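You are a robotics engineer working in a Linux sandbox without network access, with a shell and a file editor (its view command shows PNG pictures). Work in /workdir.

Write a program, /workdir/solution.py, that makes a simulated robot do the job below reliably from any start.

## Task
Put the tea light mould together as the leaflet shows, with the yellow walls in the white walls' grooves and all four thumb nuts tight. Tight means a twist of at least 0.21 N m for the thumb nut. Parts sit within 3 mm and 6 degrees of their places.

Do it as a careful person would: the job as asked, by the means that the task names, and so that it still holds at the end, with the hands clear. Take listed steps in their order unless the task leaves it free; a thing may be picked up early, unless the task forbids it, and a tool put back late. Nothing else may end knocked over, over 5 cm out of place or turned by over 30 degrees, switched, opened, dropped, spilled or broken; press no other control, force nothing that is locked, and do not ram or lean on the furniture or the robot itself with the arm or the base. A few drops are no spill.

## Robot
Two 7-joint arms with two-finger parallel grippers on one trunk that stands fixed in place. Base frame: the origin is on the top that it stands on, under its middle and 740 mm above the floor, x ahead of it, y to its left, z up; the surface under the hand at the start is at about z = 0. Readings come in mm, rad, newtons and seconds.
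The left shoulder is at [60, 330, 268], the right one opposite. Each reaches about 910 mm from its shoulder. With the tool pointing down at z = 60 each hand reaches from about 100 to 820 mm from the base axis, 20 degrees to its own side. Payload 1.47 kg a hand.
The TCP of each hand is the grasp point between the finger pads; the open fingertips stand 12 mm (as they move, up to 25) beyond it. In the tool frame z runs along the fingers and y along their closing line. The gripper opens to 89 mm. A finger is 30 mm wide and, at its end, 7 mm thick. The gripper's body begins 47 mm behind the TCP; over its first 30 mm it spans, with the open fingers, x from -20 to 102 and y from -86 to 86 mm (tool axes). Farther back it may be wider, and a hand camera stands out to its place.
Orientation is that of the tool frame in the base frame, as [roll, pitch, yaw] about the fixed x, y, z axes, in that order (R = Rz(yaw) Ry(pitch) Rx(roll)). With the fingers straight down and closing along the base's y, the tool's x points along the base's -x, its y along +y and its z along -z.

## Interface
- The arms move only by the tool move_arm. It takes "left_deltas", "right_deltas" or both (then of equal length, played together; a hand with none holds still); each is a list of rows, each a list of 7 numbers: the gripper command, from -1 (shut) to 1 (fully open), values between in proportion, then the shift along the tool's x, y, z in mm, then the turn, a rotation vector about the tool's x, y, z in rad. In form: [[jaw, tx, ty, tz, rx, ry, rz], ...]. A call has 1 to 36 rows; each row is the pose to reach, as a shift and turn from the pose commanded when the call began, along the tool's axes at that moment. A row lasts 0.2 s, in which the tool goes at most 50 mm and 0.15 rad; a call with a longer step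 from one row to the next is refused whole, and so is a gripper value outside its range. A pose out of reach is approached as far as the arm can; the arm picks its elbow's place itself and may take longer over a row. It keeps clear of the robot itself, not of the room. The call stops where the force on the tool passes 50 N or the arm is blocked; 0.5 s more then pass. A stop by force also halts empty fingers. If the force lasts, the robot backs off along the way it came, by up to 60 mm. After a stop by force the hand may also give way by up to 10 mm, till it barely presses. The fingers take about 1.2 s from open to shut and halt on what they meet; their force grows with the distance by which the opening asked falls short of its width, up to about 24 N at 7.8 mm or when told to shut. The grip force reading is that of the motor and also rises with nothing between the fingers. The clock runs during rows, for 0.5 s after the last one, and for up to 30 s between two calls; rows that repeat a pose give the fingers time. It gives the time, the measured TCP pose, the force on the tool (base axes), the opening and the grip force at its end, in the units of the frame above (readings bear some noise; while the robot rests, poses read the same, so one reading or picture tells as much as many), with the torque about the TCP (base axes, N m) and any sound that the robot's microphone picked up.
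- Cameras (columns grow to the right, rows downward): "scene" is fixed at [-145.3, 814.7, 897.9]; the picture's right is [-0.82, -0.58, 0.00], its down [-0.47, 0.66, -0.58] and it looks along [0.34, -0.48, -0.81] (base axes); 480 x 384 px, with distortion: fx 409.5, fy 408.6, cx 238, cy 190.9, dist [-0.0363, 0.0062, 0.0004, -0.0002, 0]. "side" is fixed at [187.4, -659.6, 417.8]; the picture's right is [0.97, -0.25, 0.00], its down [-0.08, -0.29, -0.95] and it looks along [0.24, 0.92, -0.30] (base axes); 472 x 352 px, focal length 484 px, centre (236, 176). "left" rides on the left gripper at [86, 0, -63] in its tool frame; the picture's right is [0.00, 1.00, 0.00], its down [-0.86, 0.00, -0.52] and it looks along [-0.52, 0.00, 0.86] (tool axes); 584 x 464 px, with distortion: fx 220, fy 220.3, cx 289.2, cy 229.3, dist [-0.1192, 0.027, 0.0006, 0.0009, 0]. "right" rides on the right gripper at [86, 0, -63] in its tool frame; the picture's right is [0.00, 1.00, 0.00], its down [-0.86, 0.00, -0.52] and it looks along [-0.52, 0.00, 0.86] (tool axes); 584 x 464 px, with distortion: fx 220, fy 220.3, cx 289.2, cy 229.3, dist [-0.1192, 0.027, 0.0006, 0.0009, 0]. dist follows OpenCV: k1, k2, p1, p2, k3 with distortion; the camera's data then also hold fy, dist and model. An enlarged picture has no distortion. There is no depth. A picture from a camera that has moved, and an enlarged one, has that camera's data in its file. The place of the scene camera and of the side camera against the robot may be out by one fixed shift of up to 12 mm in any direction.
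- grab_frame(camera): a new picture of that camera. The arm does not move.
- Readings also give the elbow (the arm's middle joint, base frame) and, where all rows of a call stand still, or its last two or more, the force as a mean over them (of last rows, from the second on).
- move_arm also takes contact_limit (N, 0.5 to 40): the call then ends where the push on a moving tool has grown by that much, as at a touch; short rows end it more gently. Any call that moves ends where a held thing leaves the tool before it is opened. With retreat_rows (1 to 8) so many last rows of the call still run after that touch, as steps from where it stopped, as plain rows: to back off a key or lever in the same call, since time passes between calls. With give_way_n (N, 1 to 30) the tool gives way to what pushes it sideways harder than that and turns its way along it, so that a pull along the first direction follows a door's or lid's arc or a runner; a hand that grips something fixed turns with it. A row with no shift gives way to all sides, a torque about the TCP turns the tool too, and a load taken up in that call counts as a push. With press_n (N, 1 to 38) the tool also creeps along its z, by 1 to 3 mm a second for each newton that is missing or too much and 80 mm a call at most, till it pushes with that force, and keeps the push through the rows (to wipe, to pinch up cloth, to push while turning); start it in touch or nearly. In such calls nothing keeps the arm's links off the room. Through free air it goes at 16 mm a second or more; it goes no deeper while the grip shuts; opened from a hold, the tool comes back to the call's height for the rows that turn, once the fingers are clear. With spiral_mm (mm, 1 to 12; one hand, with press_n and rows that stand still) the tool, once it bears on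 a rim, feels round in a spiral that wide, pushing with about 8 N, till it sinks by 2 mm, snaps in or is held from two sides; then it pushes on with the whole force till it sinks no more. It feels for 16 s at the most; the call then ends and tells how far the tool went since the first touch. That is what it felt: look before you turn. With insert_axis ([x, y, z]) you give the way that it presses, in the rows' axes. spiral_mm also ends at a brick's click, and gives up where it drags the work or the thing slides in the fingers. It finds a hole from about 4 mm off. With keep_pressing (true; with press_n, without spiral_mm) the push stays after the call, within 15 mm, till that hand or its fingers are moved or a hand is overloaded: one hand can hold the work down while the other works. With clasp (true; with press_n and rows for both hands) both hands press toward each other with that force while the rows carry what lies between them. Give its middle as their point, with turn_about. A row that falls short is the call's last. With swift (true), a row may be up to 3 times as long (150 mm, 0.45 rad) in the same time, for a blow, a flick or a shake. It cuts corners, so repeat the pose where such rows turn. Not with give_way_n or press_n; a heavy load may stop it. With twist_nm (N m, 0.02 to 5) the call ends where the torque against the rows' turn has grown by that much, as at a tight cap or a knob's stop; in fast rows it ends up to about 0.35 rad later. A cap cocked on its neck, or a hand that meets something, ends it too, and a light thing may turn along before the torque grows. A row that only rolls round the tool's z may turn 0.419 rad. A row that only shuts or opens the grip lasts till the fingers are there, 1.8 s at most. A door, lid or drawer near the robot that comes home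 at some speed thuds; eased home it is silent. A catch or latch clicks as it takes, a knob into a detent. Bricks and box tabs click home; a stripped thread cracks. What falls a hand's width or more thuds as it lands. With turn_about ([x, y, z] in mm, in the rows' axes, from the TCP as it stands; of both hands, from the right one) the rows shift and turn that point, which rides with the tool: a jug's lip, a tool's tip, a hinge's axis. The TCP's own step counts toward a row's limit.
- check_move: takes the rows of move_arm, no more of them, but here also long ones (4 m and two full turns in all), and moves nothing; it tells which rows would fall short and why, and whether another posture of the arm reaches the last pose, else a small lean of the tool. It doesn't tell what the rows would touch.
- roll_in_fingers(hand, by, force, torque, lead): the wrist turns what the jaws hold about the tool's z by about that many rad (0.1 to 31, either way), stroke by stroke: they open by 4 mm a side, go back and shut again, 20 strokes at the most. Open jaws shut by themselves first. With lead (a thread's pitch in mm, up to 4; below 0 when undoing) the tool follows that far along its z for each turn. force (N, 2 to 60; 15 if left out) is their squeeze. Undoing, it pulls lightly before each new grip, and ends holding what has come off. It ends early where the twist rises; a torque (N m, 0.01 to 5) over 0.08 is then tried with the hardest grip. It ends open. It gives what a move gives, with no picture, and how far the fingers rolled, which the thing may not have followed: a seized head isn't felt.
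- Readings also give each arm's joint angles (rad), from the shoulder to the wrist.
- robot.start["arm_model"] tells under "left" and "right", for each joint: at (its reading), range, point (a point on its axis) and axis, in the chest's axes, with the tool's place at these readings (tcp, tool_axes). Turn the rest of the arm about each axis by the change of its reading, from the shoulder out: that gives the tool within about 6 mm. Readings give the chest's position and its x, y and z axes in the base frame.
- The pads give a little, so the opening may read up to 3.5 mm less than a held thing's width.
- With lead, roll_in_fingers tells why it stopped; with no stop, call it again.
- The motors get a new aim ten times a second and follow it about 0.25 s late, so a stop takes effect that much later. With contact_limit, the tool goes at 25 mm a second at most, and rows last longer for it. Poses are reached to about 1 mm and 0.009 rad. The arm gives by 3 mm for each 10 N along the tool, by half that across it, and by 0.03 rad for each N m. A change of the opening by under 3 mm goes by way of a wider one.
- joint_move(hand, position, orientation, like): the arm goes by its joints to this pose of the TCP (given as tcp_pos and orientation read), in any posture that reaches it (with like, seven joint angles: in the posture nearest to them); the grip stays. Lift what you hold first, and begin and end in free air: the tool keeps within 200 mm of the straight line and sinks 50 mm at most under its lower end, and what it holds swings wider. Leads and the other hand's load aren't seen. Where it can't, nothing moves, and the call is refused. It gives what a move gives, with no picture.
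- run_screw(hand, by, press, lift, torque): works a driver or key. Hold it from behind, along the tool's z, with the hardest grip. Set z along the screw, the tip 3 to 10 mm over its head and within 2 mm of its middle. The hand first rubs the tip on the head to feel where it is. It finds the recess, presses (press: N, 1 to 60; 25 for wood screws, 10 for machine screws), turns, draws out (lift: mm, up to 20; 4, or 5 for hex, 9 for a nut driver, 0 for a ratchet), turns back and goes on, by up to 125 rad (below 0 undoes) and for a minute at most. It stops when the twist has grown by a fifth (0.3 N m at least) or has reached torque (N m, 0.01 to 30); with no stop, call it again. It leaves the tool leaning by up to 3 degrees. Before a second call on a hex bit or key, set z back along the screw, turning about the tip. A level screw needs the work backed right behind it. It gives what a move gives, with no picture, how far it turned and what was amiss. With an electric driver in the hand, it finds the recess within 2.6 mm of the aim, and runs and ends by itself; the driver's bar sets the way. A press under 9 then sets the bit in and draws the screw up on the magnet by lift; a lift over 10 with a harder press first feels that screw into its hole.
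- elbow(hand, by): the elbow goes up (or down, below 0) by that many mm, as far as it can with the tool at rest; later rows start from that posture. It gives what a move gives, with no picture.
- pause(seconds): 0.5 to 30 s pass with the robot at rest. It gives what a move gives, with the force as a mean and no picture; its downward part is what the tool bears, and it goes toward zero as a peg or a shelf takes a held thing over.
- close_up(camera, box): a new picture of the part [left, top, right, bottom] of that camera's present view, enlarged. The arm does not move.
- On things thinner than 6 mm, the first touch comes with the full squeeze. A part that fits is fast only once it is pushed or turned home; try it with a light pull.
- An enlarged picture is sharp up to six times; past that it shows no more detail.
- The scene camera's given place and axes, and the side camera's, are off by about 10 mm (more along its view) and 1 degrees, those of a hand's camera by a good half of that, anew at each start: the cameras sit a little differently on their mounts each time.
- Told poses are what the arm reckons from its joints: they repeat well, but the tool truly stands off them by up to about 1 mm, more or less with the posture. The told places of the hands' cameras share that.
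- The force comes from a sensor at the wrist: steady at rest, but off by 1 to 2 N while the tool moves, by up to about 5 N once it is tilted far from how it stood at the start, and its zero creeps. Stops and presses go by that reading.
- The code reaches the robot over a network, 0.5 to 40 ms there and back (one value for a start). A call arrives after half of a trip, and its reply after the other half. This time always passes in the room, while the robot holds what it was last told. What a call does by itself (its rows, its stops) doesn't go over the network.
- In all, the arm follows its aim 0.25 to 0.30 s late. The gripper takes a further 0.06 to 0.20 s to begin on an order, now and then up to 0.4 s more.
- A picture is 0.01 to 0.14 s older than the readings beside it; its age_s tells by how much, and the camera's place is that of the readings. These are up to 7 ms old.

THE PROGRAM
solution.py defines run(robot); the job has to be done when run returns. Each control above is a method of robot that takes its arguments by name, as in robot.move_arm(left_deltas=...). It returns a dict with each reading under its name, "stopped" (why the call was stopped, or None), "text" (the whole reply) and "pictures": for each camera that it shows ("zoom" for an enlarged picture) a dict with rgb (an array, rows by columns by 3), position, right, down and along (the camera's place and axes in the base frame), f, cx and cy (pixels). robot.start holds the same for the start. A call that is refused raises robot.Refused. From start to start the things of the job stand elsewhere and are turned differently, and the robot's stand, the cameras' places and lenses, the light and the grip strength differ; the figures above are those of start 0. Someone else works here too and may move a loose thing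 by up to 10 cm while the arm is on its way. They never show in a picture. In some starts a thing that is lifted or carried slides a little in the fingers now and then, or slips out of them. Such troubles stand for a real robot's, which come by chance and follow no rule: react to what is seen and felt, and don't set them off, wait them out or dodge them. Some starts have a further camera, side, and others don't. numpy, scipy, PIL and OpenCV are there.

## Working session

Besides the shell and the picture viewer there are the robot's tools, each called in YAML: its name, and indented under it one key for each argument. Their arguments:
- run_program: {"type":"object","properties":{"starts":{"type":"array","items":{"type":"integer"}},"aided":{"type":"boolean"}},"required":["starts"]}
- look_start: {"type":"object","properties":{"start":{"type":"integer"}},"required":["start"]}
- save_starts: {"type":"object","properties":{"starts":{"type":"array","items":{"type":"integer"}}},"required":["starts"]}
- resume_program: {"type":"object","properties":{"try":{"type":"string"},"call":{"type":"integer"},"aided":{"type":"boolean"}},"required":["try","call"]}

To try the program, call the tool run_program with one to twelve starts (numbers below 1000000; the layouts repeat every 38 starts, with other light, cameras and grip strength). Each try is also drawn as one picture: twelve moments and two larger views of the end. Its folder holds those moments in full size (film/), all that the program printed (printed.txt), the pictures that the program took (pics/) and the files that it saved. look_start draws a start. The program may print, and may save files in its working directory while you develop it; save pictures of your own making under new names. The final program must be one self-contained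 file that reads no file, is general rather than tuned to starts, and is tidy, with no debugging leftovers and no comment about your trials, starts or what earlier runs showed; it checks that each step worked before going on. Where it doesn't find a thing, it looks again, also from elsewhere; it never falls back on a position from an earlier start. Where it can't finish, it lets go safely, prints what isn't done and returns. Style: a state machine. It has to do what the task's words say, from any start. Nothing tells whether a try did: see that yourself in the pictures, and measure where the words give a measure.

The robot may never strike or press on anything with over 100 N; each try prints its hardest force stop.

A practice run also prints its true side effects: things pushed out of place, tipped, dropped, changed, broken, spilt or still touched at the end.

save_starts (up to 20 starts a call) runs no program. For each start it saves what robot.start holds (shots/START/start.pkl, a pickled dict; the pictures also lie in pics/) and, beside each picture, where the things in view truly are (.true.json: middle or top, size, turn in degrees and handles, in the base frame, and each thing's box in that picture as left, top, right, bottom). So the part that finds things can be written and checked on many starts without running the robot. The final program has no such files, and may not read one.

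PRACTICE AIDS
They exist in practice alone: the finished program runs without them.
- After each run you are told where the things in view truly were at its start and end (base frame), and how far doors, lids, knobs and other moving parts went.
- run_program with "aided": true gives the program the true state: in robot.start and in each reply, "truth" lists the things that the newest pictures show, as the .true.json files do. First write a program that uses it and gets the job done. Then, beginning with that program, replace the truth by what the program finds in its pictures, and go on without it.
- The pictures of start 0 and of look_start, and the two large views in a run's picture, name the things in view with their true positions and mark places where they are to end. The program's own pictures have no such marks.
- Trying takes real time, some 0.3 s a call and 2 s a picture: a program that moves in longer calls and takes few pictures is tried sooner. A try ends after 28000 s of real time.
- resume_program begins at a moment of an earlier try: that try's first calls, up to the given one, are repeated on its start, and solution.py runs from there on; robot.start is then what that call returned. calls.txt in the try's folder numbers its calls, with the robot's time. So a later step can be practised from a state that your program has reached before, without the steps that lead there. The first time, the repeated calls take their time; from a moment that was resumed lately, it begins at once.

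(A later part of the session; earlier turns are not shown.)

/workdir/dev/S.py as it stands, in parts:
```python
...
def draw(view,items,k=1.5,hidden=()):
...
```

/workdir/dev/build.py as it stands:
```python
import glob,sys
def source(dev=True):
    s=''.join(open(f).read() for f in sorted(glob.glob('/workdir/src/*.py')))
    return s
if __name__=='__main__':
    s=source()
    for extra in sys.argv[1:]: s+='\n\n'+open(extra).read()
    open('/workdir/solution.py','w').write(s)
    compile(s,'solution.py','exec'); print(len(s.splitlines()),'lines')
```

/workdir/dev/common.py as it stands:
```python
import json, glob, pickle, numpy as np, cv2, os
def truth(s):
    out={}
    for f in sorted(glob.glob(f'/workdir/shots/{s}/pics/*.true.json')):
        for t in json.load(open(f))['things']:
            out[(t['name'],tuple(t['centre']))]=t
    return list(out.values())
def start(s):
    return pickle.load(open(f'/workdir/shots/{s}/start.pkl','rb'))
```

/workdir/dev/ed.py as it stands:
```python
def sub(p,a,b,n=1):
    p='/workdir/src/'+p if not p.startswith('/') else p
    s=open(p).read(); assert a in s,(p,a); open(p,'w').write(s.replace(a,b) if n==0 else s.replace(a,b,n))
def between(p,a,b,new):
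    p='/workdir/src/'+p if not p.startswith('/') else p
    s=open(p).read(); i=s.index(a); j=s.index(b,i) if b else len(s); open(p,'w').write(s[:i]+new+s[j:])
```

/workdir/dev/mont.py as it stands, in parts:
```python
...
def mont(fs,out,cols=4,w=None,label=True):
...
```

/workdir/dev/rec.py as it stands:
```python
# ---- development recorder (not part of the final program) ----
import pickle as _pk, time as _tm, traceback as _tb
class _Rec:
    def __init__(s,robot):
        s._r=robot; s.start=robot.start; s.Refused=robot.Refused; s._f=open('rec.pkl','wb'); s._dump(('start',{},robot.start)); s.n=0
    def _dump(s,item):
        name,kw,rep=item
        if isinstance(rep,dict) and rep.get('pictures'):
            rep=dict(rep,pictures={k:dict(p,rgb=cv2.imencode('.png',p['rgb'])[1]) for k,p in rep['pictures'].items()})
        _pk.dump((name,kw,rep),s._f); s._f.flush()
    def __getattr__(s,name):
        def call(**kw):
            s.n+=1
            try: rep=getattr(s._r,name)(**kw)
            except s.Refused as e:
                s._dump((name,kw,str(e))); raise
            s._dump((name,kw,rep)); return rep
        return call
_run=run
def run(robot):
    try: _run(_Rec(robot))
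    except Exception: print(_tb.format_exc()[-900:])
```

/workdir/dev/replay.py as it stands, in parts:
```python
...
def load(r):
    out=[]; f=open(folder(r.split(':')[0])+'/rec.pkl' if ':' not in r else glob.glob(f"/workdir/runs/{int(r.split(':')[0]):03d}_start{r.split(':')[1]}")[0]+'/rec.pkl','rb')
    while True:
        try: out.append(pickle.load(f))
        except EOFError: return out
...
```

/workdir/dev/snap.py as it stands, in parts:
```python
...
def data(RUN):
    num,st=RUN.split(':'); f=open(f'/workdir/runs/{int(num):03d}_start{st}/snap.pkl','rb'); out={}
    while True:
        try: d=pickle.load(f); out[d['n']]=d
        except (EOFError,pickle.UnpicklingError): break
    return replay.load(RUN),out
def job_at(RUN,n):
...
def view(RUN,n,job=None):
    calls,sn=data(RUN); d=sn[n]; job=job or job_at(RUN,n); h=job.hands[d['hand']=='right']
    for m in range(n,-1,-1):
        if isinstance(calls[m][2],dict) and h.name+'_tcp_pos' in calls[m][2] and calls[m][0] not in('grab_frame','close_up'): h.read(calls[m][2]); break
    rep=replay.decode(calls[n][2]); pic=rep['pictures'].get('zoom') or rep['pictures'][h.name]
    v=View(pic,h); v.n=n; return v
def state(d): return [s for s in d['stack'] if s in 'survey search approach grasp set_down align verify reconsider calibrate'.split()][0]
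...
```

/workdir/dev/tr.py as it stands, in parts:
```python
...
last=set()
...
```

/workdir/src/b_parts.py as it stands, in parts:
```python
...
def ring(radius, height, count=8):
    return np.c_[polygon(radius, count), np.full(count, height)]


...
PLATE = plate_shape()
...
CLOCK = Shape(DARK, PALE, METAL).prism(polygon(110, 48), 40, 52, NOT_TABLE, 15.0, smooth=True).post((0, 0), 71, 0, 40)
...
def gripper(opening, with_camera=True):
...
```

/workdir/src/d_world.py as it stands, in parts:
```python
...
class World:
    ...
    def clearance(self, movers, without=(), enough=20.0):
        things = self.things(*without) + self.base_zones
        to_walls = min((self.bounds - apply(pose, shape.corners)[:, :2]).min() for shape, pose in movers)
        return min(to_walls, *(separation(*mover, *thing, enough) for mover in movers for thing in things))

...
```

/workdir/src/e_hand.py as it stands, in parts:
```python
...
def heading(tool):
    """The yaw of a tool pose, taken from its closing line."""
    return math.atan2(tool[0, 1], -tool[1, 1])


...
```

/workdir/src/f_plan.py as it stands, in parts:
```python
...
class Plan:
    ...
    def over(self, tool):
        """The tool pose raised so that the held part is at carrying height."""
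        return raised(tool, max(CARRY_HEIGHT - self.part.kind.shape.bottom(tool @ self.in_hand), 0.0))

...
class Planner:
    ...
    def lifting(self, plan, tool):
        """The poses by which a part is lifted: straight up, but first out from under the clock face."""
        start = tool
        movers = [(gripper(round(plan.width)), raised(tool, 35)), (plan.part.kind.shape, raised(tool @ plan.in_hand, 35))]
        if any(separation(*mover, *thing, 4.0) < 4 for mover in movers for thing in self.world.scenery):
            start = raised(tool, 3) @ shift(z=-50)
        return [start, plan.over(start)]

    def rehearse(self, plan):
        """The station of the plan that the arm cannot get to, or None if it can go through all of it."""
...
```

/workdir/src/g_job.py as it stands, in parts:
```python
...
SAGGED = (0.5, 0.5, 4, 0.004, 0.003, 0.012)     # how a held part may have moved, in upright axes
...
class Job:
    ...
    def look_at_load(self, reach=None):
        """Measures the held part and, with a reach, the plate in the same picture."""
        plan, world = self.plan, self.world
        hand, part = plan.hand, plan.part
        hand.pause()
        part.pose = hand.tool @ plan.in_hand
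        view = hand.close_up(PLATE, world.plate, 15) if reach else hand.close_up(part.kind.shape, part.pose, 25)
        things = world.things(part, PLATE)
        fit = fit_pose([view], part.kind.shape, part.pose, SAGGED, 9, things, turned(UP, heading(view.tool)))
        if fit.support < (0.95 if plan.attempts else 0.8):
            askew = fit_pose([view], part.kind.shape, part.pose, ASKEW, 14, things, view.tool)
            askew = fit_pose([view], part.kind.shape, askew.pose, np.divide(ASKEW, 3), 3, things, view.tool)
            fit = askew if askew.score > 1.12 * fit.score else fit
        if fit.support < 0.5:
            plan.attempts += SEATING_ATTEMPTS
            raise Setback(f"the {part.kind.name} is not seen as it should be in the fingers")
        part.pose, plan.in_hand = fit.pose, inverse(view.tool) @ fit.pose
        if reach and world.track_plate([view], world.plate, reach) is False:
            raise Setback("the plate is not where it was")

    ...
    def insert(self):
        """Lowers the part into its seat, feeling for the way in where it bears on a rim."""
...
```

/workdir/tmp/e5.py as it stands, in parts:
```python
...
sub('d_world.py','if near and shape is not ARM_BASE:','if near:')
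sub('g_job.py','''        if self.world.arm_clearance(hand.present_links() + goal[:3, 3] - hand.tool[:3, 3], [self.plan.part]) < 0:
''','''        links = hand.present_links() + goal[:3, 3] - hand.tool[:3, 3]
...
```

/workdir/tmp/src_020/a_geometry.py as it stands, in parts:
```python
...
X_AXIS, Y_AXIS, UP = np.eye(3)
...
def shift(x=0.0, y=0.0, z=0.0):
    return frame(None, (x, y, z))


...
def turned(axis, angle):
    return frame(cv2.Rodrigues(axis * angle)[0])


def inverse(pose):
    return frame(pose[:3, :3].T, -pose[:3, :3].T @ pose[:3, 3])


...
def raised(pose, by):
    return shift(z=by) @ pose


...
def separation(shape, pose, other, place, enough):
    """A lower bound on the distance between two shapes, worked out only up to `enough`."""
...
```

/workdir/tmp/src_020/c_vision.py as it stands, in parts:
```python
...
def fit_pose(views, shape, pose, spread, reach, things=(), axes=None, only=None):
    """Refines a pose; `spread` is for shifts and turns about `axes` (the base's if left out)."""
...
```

```bash
cd /workdir && cat dev/snap.py; sed -n '/^class Fit/,/^def lies_flipped/p' src/c_vision.py
```

```text
"""Snapshots of a run, rebuilt with the present source.  snap.py RUN:START n1,n2,a-b [cols width] draws them."""
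import sys,pickle,types,functools; sys.path.insert(0,'/workdir/dev')
import replay,S; from S import *; from mont import mont
@functools.lru_cache(maxsize=2)
def data(RUN):
    num,st=RUN.split(':'); f=open(f'/workdir/runs/{int(num):03d}_start{st}/snap.pkl','rb'); out={}
    while True:
        try: d=pickle.load(f); out[d['n']]=d
        except (EOFError,pickle.UnpicklingError): break
    return replay.load(RUN),out
def job_at(RUN,n):
    calls,sn=data(RUN); d=sn[n]; job=Job(replay.Player(calls)); w=job.world; w.plate=d['plate']
    w.scenery=[(getattr(S,a),b) for a,b in d['scenery']]; w.rest=[(getattr(S,a),b) for a,b in d['rest']]
    for k,pose,seat,on in d['parts']:
        p=Part(getattr(S,k),pose); p.seat,p.on_plate=seat,on; w.parts.append(p)
    for m in sorted(sn):
        e=sn[m]; h=job.hands[e['hand']=='right']
        if m<=n: h.mount,h.calibrated=e['mount'],e['cal']
    job.part=None if d['part'] is None else w.parts[d['part']]; job.hand=job.hands[d['hand']=='right']; job.d=d
    return job
def view(RUN,n,job=None):
    calls,sn=data(RUN); d=sn[n]; job=job or job_at(RUN,n); h=job.hands[d['hand']=='right']
    for m in range(n,-1,-1):
        if isinstance(calls[m][2],dict) and h.name+'_tcp_pos' in calls[m][2] and calls[m][0] not in('grab_frame','close_up'): h.read(calls[m][2]); break
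    rep=replay.decode(calls[n][2]); pic=rep['pictures'].get('zoom') or rep['pictures'][h.name]
    v=View(pic,h); v.n=n; return v
def state(d): return [s for s in d['stack'] if s in 'survey search approach grasp set_down align verify reconsider calibrate'.split()][0]
def picture(v,things,label='',hide=True):
    im=draw(v,[(sh,p,(0,0,255)) for sh,p in things if len(sh._samples)],1.5)
    cv2.putText(im,f'{v.n} {label}',(5,25),0,.9,(255,255,0),2); return im
def crop(v,im,pose,mm=60,k=1.5):
    q=apply(inverse(v.camera),pose[None,:3,3]); u=(v.pixels(q)[0]+.5)*k; r=int(mm*v.focal[0]/q[0,2]*k)
    return cv2.resize(cv2.getRectSubPix(im,(2*r,2*r),tuple(map(float,u))),(400,400),interpolation=cv2.INTER_CUBIC)
def numbers(txt,sn):
    out=[]
    for t in txt.split(','):
        a,_,b=t.partition('-'); out+=[n for n in sorted(sn) if int(a)<=n<=int(b or a)]
    return out
if __name__=='__main__':
    RUN=sys.argv[1]; ims=[]
    for n in numbers(sys.argv[2],data(RUN)[1]):
        j=job_at(RUN,n); ims.append(picture(view(RUN,n,j),j.world.things(),state(j.d)))
    mont(ims,'/workdir/tmp/a.png',int(sys.argv[3]) if len(sys.argv)>3 else 2,int(sys.argv[4]) if len(sys.argv)>4 else 700)
class Fit:
    """Finds the parameters with which `model(parameters, view)` -> (camera, pose) explains the edges.

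    `spread` is how far each parameter is expected to be off, and `reach` how far (mm) an edge may be.
    """

    def __init__(self, views, shape, model, spread, reach, things=(), only=None, explore=True):
        self.spread = np.asarray(spread, float)
        self.parameters = np.zeros(len(spread))
        self.support, self.score, self.merit, self.count = 0.0, 0.0, 0.0, 0
        for stage in range(3):
            self.matches = [EdgeMatches(v, shape, *model(self.parameters, v), things, reach, only) for v in views]
            self.matches = [m for m in self.matches if m.count]
            if sum(m.count for m in self.matches) < 10:
                return
            self._improve(model, reach, explore and stage < 2 and reach > 1.5)
            reach = max(reach / 3, 1.0)

    def _improve(self, model, reach, explore):
        offsets = np.vstack([m.offsets for m in self.matches])
        weights = np.vstack([m.weights for m in self.matches])
        finest = np.maximum(0.3, 0.7 / np.concatenate([m.scale for m in self.matches]))[:, None]
        probes = np.diag(self.spread) * 0.01
        slopes = np.array([np.concatenate([m.moved(*model(self.parameters + probe, m.view)) for m in self.matches])
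                           for probe in probes]).T / 0.01
        start, step = self.parameters / self.spread, np.zeros(len(self.spread))

        def agreement(steps, width):
            misses = offsets - (steps @ slopes.T)[..., None]
            return weights * np.exp(-0.5 * (misses / np.maximum(width, finest)) ** 2), misses

        widths = [reach / 2, reach / 3, reach / 5, reach / 8]
        if explore:
            rng = np.random.default_rng(0)
            size = min(1.0, reach / np.abs(slopes).mean(axis=0).max() / 2)
            for shrink in (1.0, 0.5, 0.25):
                trials = step + size * shrink * np.vstack([0 * step, rng.normal(size=(300, len(step)))])
                scores = agreement(trials, reach * shrink / 5)[0].max(axis=2).mean(axis=1)
                step = trials[np.argmax(scores - 0.004 * np.sum((start + trials) ** 2, axis=1))]
            widths = [reach / 10]
        rows = np.arange(len(offsets))
        for width in 2 * widths[:1] + widths + 4 * [0.0]:
            fits, misses = agreement(step, width)
            best = fits.argmax(axis=1)
            trust = fits[rows, best] / (1.5 * finest[:, 0]) ** 2
            normal = slopes.T @ (slopes * trust[:, None]) + np.eye(len(step))
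            step = step + np.linalg.solve(normal, slopes.T @ (trust * misses[rows, best]) - start - step)
        self.parameters = self.parameters + step * self.spread
        found = agreement(step, 1.7 * finest)[0].max(axis=1)
        telling = np.concatenate([m.outline for m in self.matches])
        self.count, self.score = int(telling.sum()), float(found.mean())
        self.support = float(np.mean(found[telling] > 0.15)) if self.count else 0.0
        self.merit = self.score * math.sqrt(self.count)


def fit_pose(views, shape, pose, spread, reach, things=(), axes=None, only=None):
    """Refines a pose; `spread` is for shifts and turns about `axes` (the base's if left out)."""
    pivot = frame(None if axes is None else axes[:3, :3], pose[:3, 3])
    rest = inverse(pivot) @ pose
    fit = Fit(views, shape, lambda x, view: (view.camera, pivot @ nudge(x) @ rest), spread, reach, things, only)
    fit.pose = pivot @ nudge(fit.parameters) @ rest
    return fit


def tint_share(views, kind, pose, things):
    """How much of the part's middle shows its tint, and how much of it is in sight at all."""
    middle = kind.edges[:, :3].mean(axis=0)
    inner = kind.edges[::max(1, len(kind.edges) // 40), :3] - middle
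    points = apply(pose, middle + np.vstack([0.8 * inner, 0.6 * inner]))
    shares, sight = [], 0.0
    for view in views:
        seen = view.sees(points, things)
        if seen.any():
            shares.append(view.values(view.tint(kind.tint), points[seen]))
            sight = max(sight, seen.mean())
    return (float(np.concatenate(shares).mean()), sight) if shares else (0.0, 0.0)


def lies_flipped(views, kind, pose, things):
```

```bash
cd /workdir && cat > tmp/load1.py <<'E'
import sys; sys.path.insert(0,'dev')
from snap import *
ims=[]
for RUN,ns in (('027:96',(162,166)),('027:54',(105,109))):
  for n in ns:
    j=job_at(RUN,n); v=view(RUN,n,j); w=j.world; part=j.part; ih=j.d['in_hand']; pose=v.tool@ih
    things=w.things(part,PLATE)
    fit=fit_pose([v],part.kind.shape,pose,SAGGED,9,things,turned(UP,heading(v.tool)))
    print(RUN,n,'in_hand',ih[:3,3],'par',fit.parameters,round(fit.support,2),round(fit.score,2),fit.count)
    for dz in (-8,-4,0,4,8):
        f=fit_pose([v],part.kind.shape,raised(pose,dz),(0.5,0.5,.5,.004,.003,.012),2,things,turned(UP,heading(v.tool))); print('   ',dz,f.parameters[:3],round(f.support,2),round(f.score,2),f.count)
    im=draw(v,[(part.kind.shape,pose,(0,255,0)),(part.kind.shape,fit.pose,(0,0,255))],1.5); ims.append(im)
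mont(ims,'tmp/a.png',2,760)
E
python3 tmp/load1.py
```

```text
027:96 162 in_hand [ 0.49  0.   26.4 ] par [ 0.08  0.14  0.14 -0.    0.   -0.  ] 0.98 0.94 62
    -8 [ 0.21 -0.82  0.17] 0.58 0.49 62
    -4 [ 0.28 -0.39  0.73] 0.97 0.69 62
    0 [0.08 0.14 0.07] 0.98 0.94 62
    4 [-0.11  0.1  -1.28] 0.97 0.82 62
    8 [-0.05 -0.64 -0.22] 0.58 0.47 60
027:96 166 in_hand [ 0.61 -0.09 26.41] par [-0.06 -0.84  7.6   0.   -0.   -0.  ] 0.84 0.71 62
    -8 [-0.01  0.72  0.14] 0.49 0.37 77
    -4 [0.14 0.25 0.52] 0.96 0.6 69
    0 [ 0.01 -0.04 -0.  ] 0.98 0.79 65
    4 [-0.16 -0.44 -0.18] 0.84 0.62 62
    8 [ 0.07 -0.85 -0.11] 0.82 0.71 62
027:54 105 in_hand [ 0.56  0.   25.5 ] par [ 0.08  0.05  0.04 -0.    0.   -0.  ] 0.98 0.94 62
    -8 [-0.16  0.7   0.14] 0.62 0.48 65
    -4 [ 0.24 -0.38  0.84] 0.98 0.76 63
    0 [0.09 0.05 0.02] 0.98 0.94 62
    4 [-0.06  0.07 -1.21] 0.98 0.82 62
    8 [-0.26 -0.59 -0.18] 0.58 0.48 62
027:54 109 in_hand [ 0.6  -0.05 25.34] par [-0.02 -0.71  8.53  0.   -0.   -0.  ] 0.82 0.71 62
    -8 [0.04 0.61 0.05] 0.48 0.4 77
    -4 [0.12 0.06 0.79] 0.99 0.62 74
    0 [-0.   -0.01 -0.01] 0.99 0.78 67
    4 [-0.16 -0.38 -0.23] 0.73 0.63 64
    8 [ 0.23 -0.69  0.27] 0.79 0.7 62
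```

View /workdir/tmp/a.png

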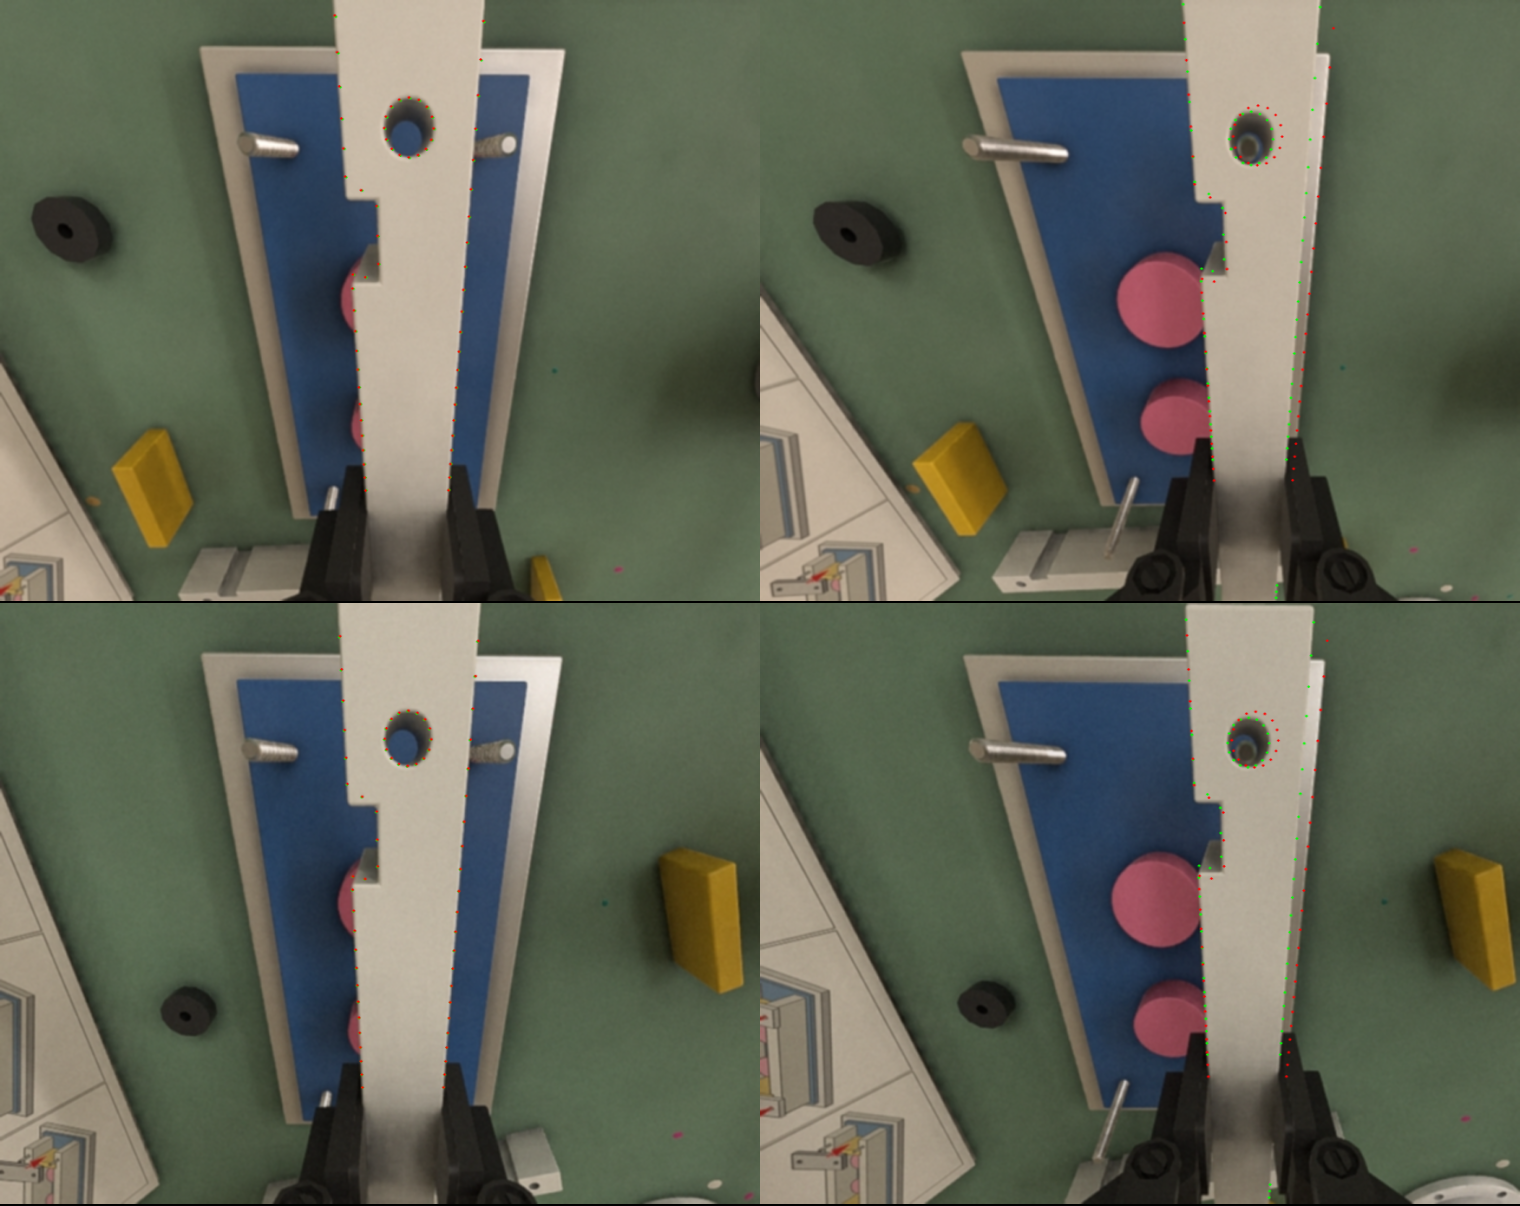

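```bash
cd /workdir && python3 - <<'E'
import sys; sys.path.insert(0,'dev')
from ed import *
sub('g_job.py','''        fit = fit_pose([view], part.kind.shape, part.pose, SAGGED, 9, things, turned(UP, heading(view.tool)))
''','''        near, fit = (fit_pose([view], part.kind.shape, part.pose, SAGGED, how_far, things, turned(UP, heading(view.tool)))
                     for how_far in (1.5, 9))
        fit = fit if fit.score > 1.03 * near.score else near
''')
E
cat > tmp/load2.py <<'E'
import sys,glob; sys.path.insert(0,'dev')
from snap import *
for st in sys.argv[2:]:
  RUN=f'{sys.argv[1]}:{st}'
  for n,d in sorted(data(RUN)[1].items()):
    if 'look_at_load' not in d['stack']: continue
    j=job_at(RUN,n); v=view(RUN,n,j); w=j.world; part=j.part; ih=j.d['in_hand']; pose=v.tool@ih
    things=w.things(part,PLATE)
    near,fit=(fit_pose([v],part.kind.shape,pose,SAGGED,r,things,turned(UP,heading(v.tool))) for r in (1.5,9))
    if np.linalg.norm(near.parameters[:3]-fit.parameters[:3])>0.5: print(RUN,n,part.kind.name,near.parameters[:3],round(near.support,2),round(near.score,2),'|',fit.parameters[:3],round(fit.support,2),round(fit.score,2),'FAR' if fit.score>1.03*near.score else 'near')
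E
(python3 tmp/load2.py 027 96 54 70 99 68 109 > tmp/l1.txt &  python3 tmp/load2.py 027 75 76 40 41 98 88 > tmp/l2.txt; wait); cat tmp/l1.txt tmp/l2.txt
```

```text
027:96 166 long wall [ 0.01 -0.04 -0.01] 0.98 0.79 | [-0.06 -0.84  7.6 ] 0.84 0.71 near
027:96 188 long wall [-0.03  0.13 -0.32] 0.97 0.77 | [-0.17 -0.73  8.35] 0.79 0.7 near
027:54 109 long wall [-0.   -0.01 -0.03] 0.99 0.78 | [-0.02 -0.71  8.53] 0.82 0.71 near
027:70 216 short wall [-0.06  0.07 -0.16] 1.0 0.88 | [0.11 0.01 0.91] 1.0 0.89 near
027:109 184 short wall [-0.09  0.06  0.55] 0.8 0.64 | [-0.11 -0.01 -4.86] 1.0 0.85 FAR
027:41 220 clamp bar [ 0.34 -0.02  0.14] 0.83 0.63 | [-0.22  0.08 -0.19] 0.83 0.64 near
027:98 135 long wall [ 0.03 -0.06  0.1 ] 1.0 0.81 | [-0.31 -0.48  3.61] 0.97 0.85 FAR
```

```bash
cd /workdir && sed -i 's/fit = fit if fit.score > 1.03 \* near.score else near/fit = fit if fit.score > 1.12 * near.score else near/' src/g_job.py && python3 dev/tr.py 027:70 | cut -c1-200 | tail -22; python3 - <<'E'
import sys; sys.path.insert(0,'dev')
import replay, numpy as np
c=replay.load('027:70')
for i,(n,kw,rep) in enumerate(c):
    if isinstance(rep,dict) and 'right_force' in rep and n=='move_arm':
        h='left' if 'left_deltas' in kw else 'right'
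        if np.linalg.norm(rep[h+'_force'])>3 and 'press_n' not in kw: print(i,h,rep[h+'_tcp_pos'],rep[h+'_force'],rep['stopped'] and rep['stopped'][:60])
from snap import *
j=job_at('027:70',sorted(data('027:70')[1])[-1]); print([(p[:3,3]) for s,p in j.world.scenery])
E
```

```text
n138 t205 cpu0.0 insert -> release h 0.6
n142 t214 cpu0.5 choose right L(206,252,20) -> 0 [265.  53.  70.] cost 5.8 lean 0.50 open 36
n166 t242 cpu0.0 insert -> release h -0.0
n170 t250 cpu0.7 choose left S(304,387,20) -> 0 [178.  30.  66.] cost 3.2 lean 0.00 open 28
n195 t280 cpu0.0 insert -> release h 0.6
n199 t288 cpu0.2 choose left S(516,368,20) -> 1 [329.   4.  66.] cost 3.4 lean 0.00 open 28
n221 t312 cpu0.0 insert -> release h 0.7
n225 t320 cpu1.1 choose left B(216,-142,16) -> 0 [162.  31.  86.] cost 3.4 lean 0.00 open 52
n247 t340 cpu0.0 insert -> release h 1.0
n251 t346 cpu0.7 choose right B(173,-202,16) -> 1 [343.  -5.  90.] cost 8.0 lean 0.50 open 52
n275 t375 cpu0.0 insert -> release h -0.2
n279 t381 cpu12.0 choose left N(428,-88,8) -> 3 [338. -37.  97.] cost 1.2 lean 0.00 open 43
n303 t418 cpu0.0 insert -> tighten h 6.0
n311 t456 cpu6.8 choose left N(432,-152,8) -> 1 [350.  38.  96.] cost 1.3 lean 0.00 open 43
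n333 t480 cpu0.0 insert -> tighten h 6.6
n341 t524 cpu2.2 choose right N(343,-274,8) -> 0 [155.  -6.  95.] cost 1.5 lean 0.00 open 43
n365 t550 cpu0.0 insert -> tighten h 6.0
n372 t581 cpu36.6 choose left N(318,-351,8) -> None [300. 217.  25.] cost 18.2 lean 1.18 open 43
n399 t646 cpu1.5 choose right N(299,198,7) -> 2 [169.  70.  97.] cost 1.3 lean -0.00 open 43
n424 t675 cpu0.0 insert -> tighten h 6.4
n431 t711 cpu0.0 choose -> finish
n431 t711 cpu0.1 finish -> None
[array([500.69, 103.24,   0.  ]), array([ 536.27, -717.74,    0.  ]), array([ 336.43, -450.68,    0.  ])]
```

```bash
cd /workdir && python3 dev/replay.py 027:70 372 402 | cut -c1-200; python3 dev/snap.py 027:70 372-400 3 520; python3 - <<'E'
import sys; sys.path.insert(0,'dev')
from common import *
for t in truth(70):
    if 'clock' in t['name'] or 'nut' in t['name']: print(t)
E
```

```text
372 close_up
374 move_ r 21  t615 [189.0, -620.1, 379.8] w 43.3 F [0.2, 0.2, 0.4] T [-0.02, 0.06, 0.0] 
378 move_ l 28  t622 [318.3, -246.1, 132.8] w 43.3 F [2.5, -0.6, -0.1] T [0.0, 0.16, -0.37] 
380 move_ l 5  t623 [318.9, -245.3, 59.4] w 43.3 F [2.2, -0.5, -0.2] T [-0.02, 0.14, -0.31] 
381 pause l  {'seconds': 0.5} t624 [318.9, -245.1, 59.5] w 43.3 F [2.3, -0.6, 0.1] T [0.02, 0.15, -0.33] 
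382 grab_frame
383 move_ l 3  t626 [317.9, -291.0, 41.3] w 43.3 F [2.2, -0.5, -0.1] T [-0.01, 0.14, -0.31] 
384 move_ l 12 {'contact_limit': 6} t628 [317.9, -333.0, 24.2] w 43.3 F [2.1, -0.8, 0.1] T [0.04, 0.13, -0.3] 
385 grab_frame
386 move_ l 1  t630 [317.9, -332.2, 24.1] w 26.0 F [2.3, -0.7, -0.2] T [0.0, 0.14, -0.33] 
387 move_ l 7  t632 [317.8, -286.6, 46.7] w 26.0 F [2.3, -0.6, -0.2] T [0.01, 0.14, -0.34] 
388 move_ l 6  t634 [317.6, -286.4, 128.9] w 26.0 F [2.1, -0.3, -0.1] T [0.01, 0.14, -0.31] 
390 move_ l 14  t637 [298.2, 217.6, 128.4] w 26.0 F [2.3, -0.8, -0.2] T [0.03, 0.15, -0.32] 
391 elbow l  {'by': 39.519436090671434} t638 [298.7, 217.5, 128.4] w 26.0 F [2.3, -0.6, -0.3] T [0.0, 0.14, -0.33] 
393 pause l  {'seconds': 0.5} t639 [298.6, 217.6, 128.4] w 26.0 F [2.4, -0.8, -0.3] T [0.01, 0.15, -0.34] 
394 close_up
395 move_ l 6  t641 [299.5, 219.0, 34.4] w 26.0 F [2.3, -0.8, -0.4] T [-0.01, 0.14, -0.33] 
396 move_ l 8 {'contact_limit': 3} t643 [299.2, 218.3, 23.8] w 26.0 F [1.8, -1.0, 0.6] T [-0.04, 0.13, -0.31] 
397 move_ l 1  t644 [299.2, 218.3, 23.8] w 43.3 F [2.0, -0.6, -0.2] T [-0.02, 0.12, -0.28] 
398 move_ l 8  t646 [299.0, 306.6, 60.0] w 43.3 F [2.1, -0.9, -0.3] T [-0.01, 0.14, -0.3] 
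399 grab_frame
400 check_move left hand would fall short: row 5, 6, 7, 8, 9, 10, 11, 12, 13, 14 (row 5: the arm would meet the robot's body; short by 13.0 mm and 0.157 rad; another posture of the arm reaches the las
402 move_ l 24  t653 [190.9, 620.2, 381.2] w 43.3 F [0.8, 0.0, 0.0] T [0.0, 0.11, 0.0] 
{'name': 'thumb nut', 'centre': [342.0, -274.0, 8.0], 'size': [28.0, 28.0, 15.0], 'yaw': 71.0, 'tilt': 0, 'foot_top_z': [0.0, 15.0], 'box': [356, 219, 370, 233]}
{'name': 'thumb nut', 'centre': [431.0, -152.0, 8.0], 'size': [28.0, 28.0, 15.0], 'yaw': -174.0, 'tilt': 0, 'foot_top_z': [0.0, 15.0], 'box': [322, 163, 334, 176]}
{'name': 'thumb nut', 'centre': [427.0, -89.0, 8.0], 'size': [28.0, 28.0, 15.0], 'yaw': -36.0, 'tilt': 0, 'foot_top_z': [0.0, 15.0], 'box': [296, 153, 308, 166]}
{'name': 'thumb nut', 'centre': [318.0, -351.0, 8.0], 'size': [28.0, 28.0, 15.0], 'yaw': 99.0, 'tilt': 0, 'foot_top_z': [0.0, 15.0], 'box': [385, 245, 392, 259]}
{'name': 'resin clock face', 'centre': [336.0, -450.0, 46.0], 'size': [220.0, 220.0, 12.0], 'yaw': -65.0, 'tilt': 0, 'foot_top_z': [40.0, 52.0], 'box': [391, 210, 472, 318]}
```

View /workdir/tmp/a.png

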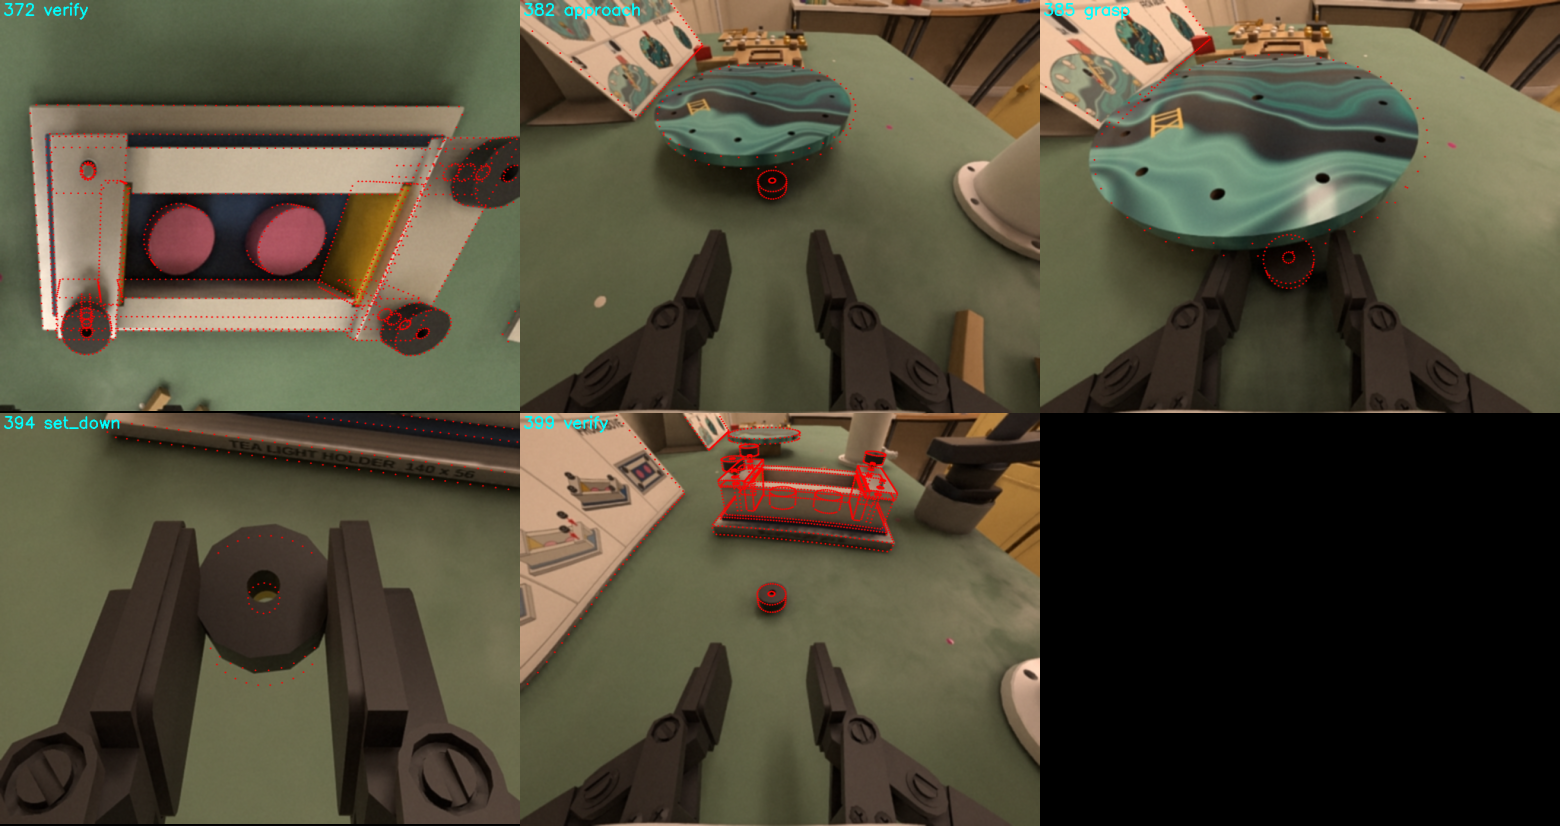

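```bash
cd /workdir && cat > tmp/clk.py <<'E'
import sys; sys.path.insert(0,'dev')
from snap import *
RUN='027:70'; sn=data(RUN)[1]; last=job_at(RUN,max(sn)); pose=[p for s,p in last.world.scenery if s is CLOCK][0]
for n,d in sorted(sn.items()):
    if data(RUN)[0][n][0]!='grab_frame' or not d['cal']: continue
    j=job_at(RUN,n); v=view(RUN,n,j)
    f=fit_pose([v],CLOCK,pose,(6,6,.3,.001,.001,.001),14,j.world.things(CLOCK))
    if f.count>15 and f.support>.6: print(n,d['hand'],state(d),d['tool'][:3,3].round(),f.parameters[:2],f.count,round(f.support,2))
E
python3 tmp/clk.py; python3 dev/tr.py 027:70 0 140 | cut -c1-200
```

```text
65 right approach [ 470. -213.  122.] [0.04 0.32] 18 1.0
350 right approach [ 342. -273.  123.] [ 6.47 -4.34] 27 0.89
382 left approach [ 319. -245.   60.] [ 4.64 -2.67] 50 0.96
385 left grasp [ 318. -333.   24.] [ 5.03 -2.7 ] 50 1.0
399 left verify [299. 307.  60.] [ 3.43 -2.59] 47 0.81
n0 t0 cpu16.7 survey -> choose C(470,-213,10) C(231,-367,10) L(206,252,20) L(437,87,20) S(304,387,20) S(516,368,20) B(216,-142,16) B(173,-202,16) N(432,-152,8) N(343,-274,8) N(428,-88,8) N(318,-351,8)
n36 t48 cpu5.9 choose right C(470,-213,10) -> 1 [287.  14.  47.] cost 3.8 lean 0.00 open 56
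n80 t118 cpu0.0 insert -> release h -1.0
n85 t142 cpu2.3 choose right C(231,-367,10) -> 0 [219.  24.  50.] cost 8.2 lean 0.25 open 56
n108 t166 cpu0.0 insert -> release h 0.3
n113 t174 cpu1.5 choose left L(437,87,20) -> 1 [247. -21.  67.] cost 3.5 lean 0.00 open 36
n138 t205 cpu0.0 insert -> release h 0.6
```

```bash
cd /workdir && python3 dev/replay.py 027:70 85 104 | cut -c1-200; python3 dev/snap.py 027:70 85-100 2 700
```

```text
85 close_up
89 move_ r 13  t147 [245.5, -383.5, 120.1] w 56.0 F [0.5, 0.0, -0.1] T [0.0, 0.07, 0.01] 
91 pause r  {'seconds': 0.5} t148 [245.8, -383.7, 120.3] w 56.0 F [0.4, 0.2, -0.1] T [-0.03, 0.05, 0.01] 
92 grab_frame
93 move_ r 3  t150 [239.6, -375.1, 74.6] w 56.0 F [0.3, -0.2, 0.2] T [0.03, 0.03, -0.01] 
94 move_ r 12 {'contact_limit': 6} t152 [231.6, -367.6, 30.6] w 56.0 F [0.3, -0.2, 0.0] T [0.02, 0.04, -0.01] 
95 grab_frame
96 move_ r 1  t155 [231.7, -367.4, 30.7] w 39.2 F [0.1, -0.2, 0.3] T [0.01, 0.03, -0.01] 
97 move_ r 7  t157 [240.6, -375.3, 81.9] w 39.2 F [-0.1, 0.1, -1.6] T [0.05, 0.07, -0.01] 
98 move_ r 4  t158 [240.3, -376.2, 135.4] w 39.2 F [0.0, -0.1, -0.6] T [0.02, 0.01, -0.01] 
100 move_ r 11  t161 [220.5, 23.2, 135.3] w 39.2 F [0.4, 0.0, -0.1] T [0.01, 0.04, 0.0] 
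102 pause r  {'seconds': 0.5} t162 [220.8, 23.0, 135.3] w 39.2 F [0.3, 0.2, -0.3] T [-0.02, 0.04, 0.0] 
103 close_up
104 move_ r 1  t163 [220.8, 23.0, 135.3] w 39.2 F [0.4, 0.0, -0.2] T [0.01, 0.04, 0.0] 
```

View /workdir/tmp/a.png

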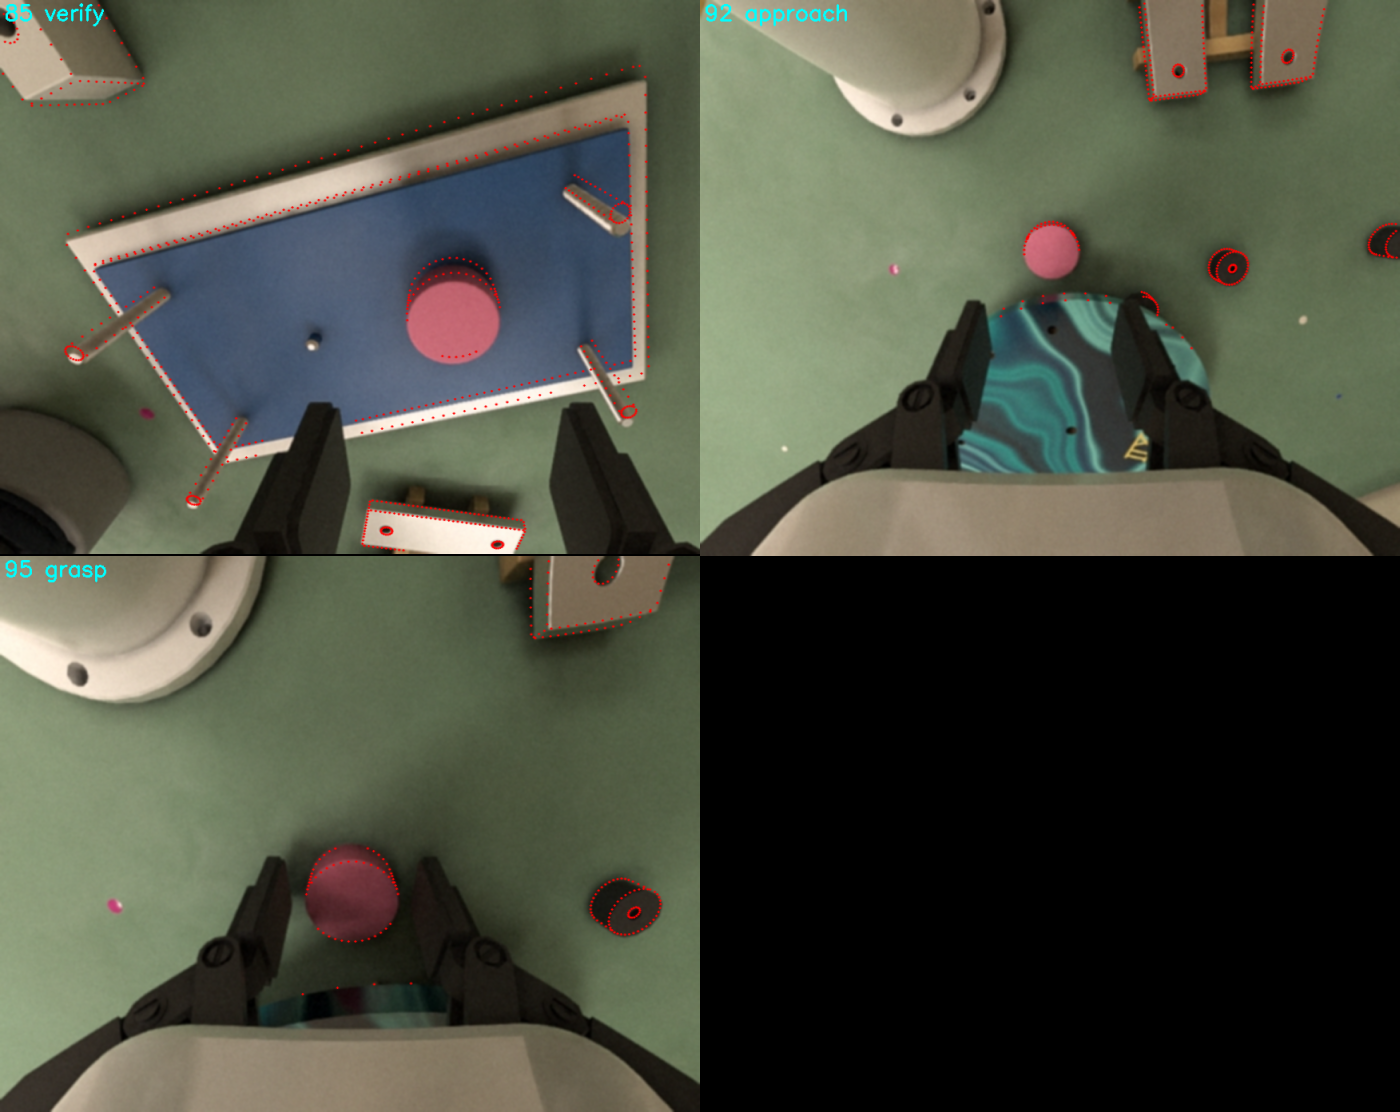

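```bash
cd /workdir && python3 - <<'E'
import sys; sys.path.insert(0,'dev')
from ed import *
between('f_plan.py','    def lifting(self','    def rehearse(self','''    def lifting(self, plan, tool):
        """The poses by which a part is lifted: straight up, but first out from under the clock face."""
        def movers(start):
            poses = [between(tool, start, 0.5)] * (start is not tool) + [raised(start, by) for by in (10, 25, 40)]
            return [mover for pose in poses for mover in ((gripper(round(plan.width)), pose),
                                                          (plan.part.kind.shape, pose @ plan.in_hand))]

        starts = [tool]
        if any(separation(*mover, *thing, 4.0) < 4 for mover in movers(tool) for thing in self.world.scenery):
            starts += [shift(*way) @ tool for far in (15, 35, 60) for way in ring(far, 3)]
        start = max(starts, key=lambda pose: self.world.clearance(movers(pose), [plan.part], 4.0))
        return [start, plan.over(start)]

''')
E
cat dev/ed.py; cat > tmp/lift.py <<'E'
import sys,time; sys.path.insert(0,'dev')
from snap import *
for RUN,n in (('027:70',95),('027:70',385)):
    j=job_at(RUN,n); v=view(RUN,n,j); part=j.part
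    plan=types.SimpleNamespace(width=part.kind.width,part=part,in_hand=inverse(v.tool)@part.pose,over=lambda t:raised(t,100))
    t=time.time(); s=j.planner.lifting(plan,v.tool)[0]; print(s[:3,3]-v.tool[:3,3],time.time()-t)
E
python3 tmp/lift.py
```

```text
def sub(p,a,b,n=1):
    p='/workdir/src/'+p if not p.startswith('/') else p
    s=open(p).read(); assert a in s,(p,a); open(p,'w').write(s.replace(a,b) if n==0 else s.replace(a,b,n))
def between(p,a,b,new):
    p='/workdir/src/'+p if not p.startswith('/') else p
    s=open(p).read(); i=s.index(a); j=s.index(b,i) if b else len(s); open(p,'w').write(s[:i]+new+s[j:])
[ 0. 15.  3.] 0.155806303024292
[-42.43  42.43   3.  ] 0.19449639320373535
```

```bash
cd /workdir && cat dev/loose.py dev/abort.py dev/drop.py && python3 dev/build.py dev/rec.py dev/loose.py dev/trace.py dev/abort.py && cp -r src tmp/src_032
```

```text
# ---- development: nuts are only set on ----
def tighten(s):
    s.plan.part.tight=True; s.plan.hand.screw(6,0.3,1.0,1); s.plan.part.on_plate=raised(s.plan.part.on_plate,-0.5)
    return s.release
Job.tighten=tighten
# ---- development: give up early ----
_LIMIT=globals().get('_LIMIT',1500)
MAX_SETBACKS=9
_ch=Job.choose
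def _choose(s):
    if Hand.t>_LIMIT:
        print('ABORT by time'); return None
    return _ch(s)
_choose.__name__='choose'
Job.choose=_choose
# ---- development: the program lets parts fall by itself, to practise the recovery ----
_rng=np.random.default_rng(int(abs(_t2.time()*1000)+__import__('os').getpid())%2**31)
_DROPS=globals().get('_DROPS',2)
_when=sorted(_rng.choice(np.arange(1,13),_DROPS,replace=False)); _carries=[0]
_ca=Job.carry; _fo=Hand.follow
def _carry(s):
    _carries[0]+=1
    if _carries[0] not in _when: return _ca(s)
    def follow(h,poses,**o):
        Hand.follow=_fo
        k=int(_rng.integers(1,len(poses)+1)); stop=_fo(h,poses[:k],**o)
        if stop: return stop
        h.grip(s.plan.width+14); h.grip(0)
        _log(f'INJECTED drop of {s.plan.part.kind.name} at {h.tool[:3,3].round()}')
        return 'stopped: the held thing left the tool (practice)'
    Hand.follow=follow
    try: return _ca(s)
    finally: Hand.follow=_fo
_carry.__name__='carry'
Job.carry=_carry
2547 lines
```

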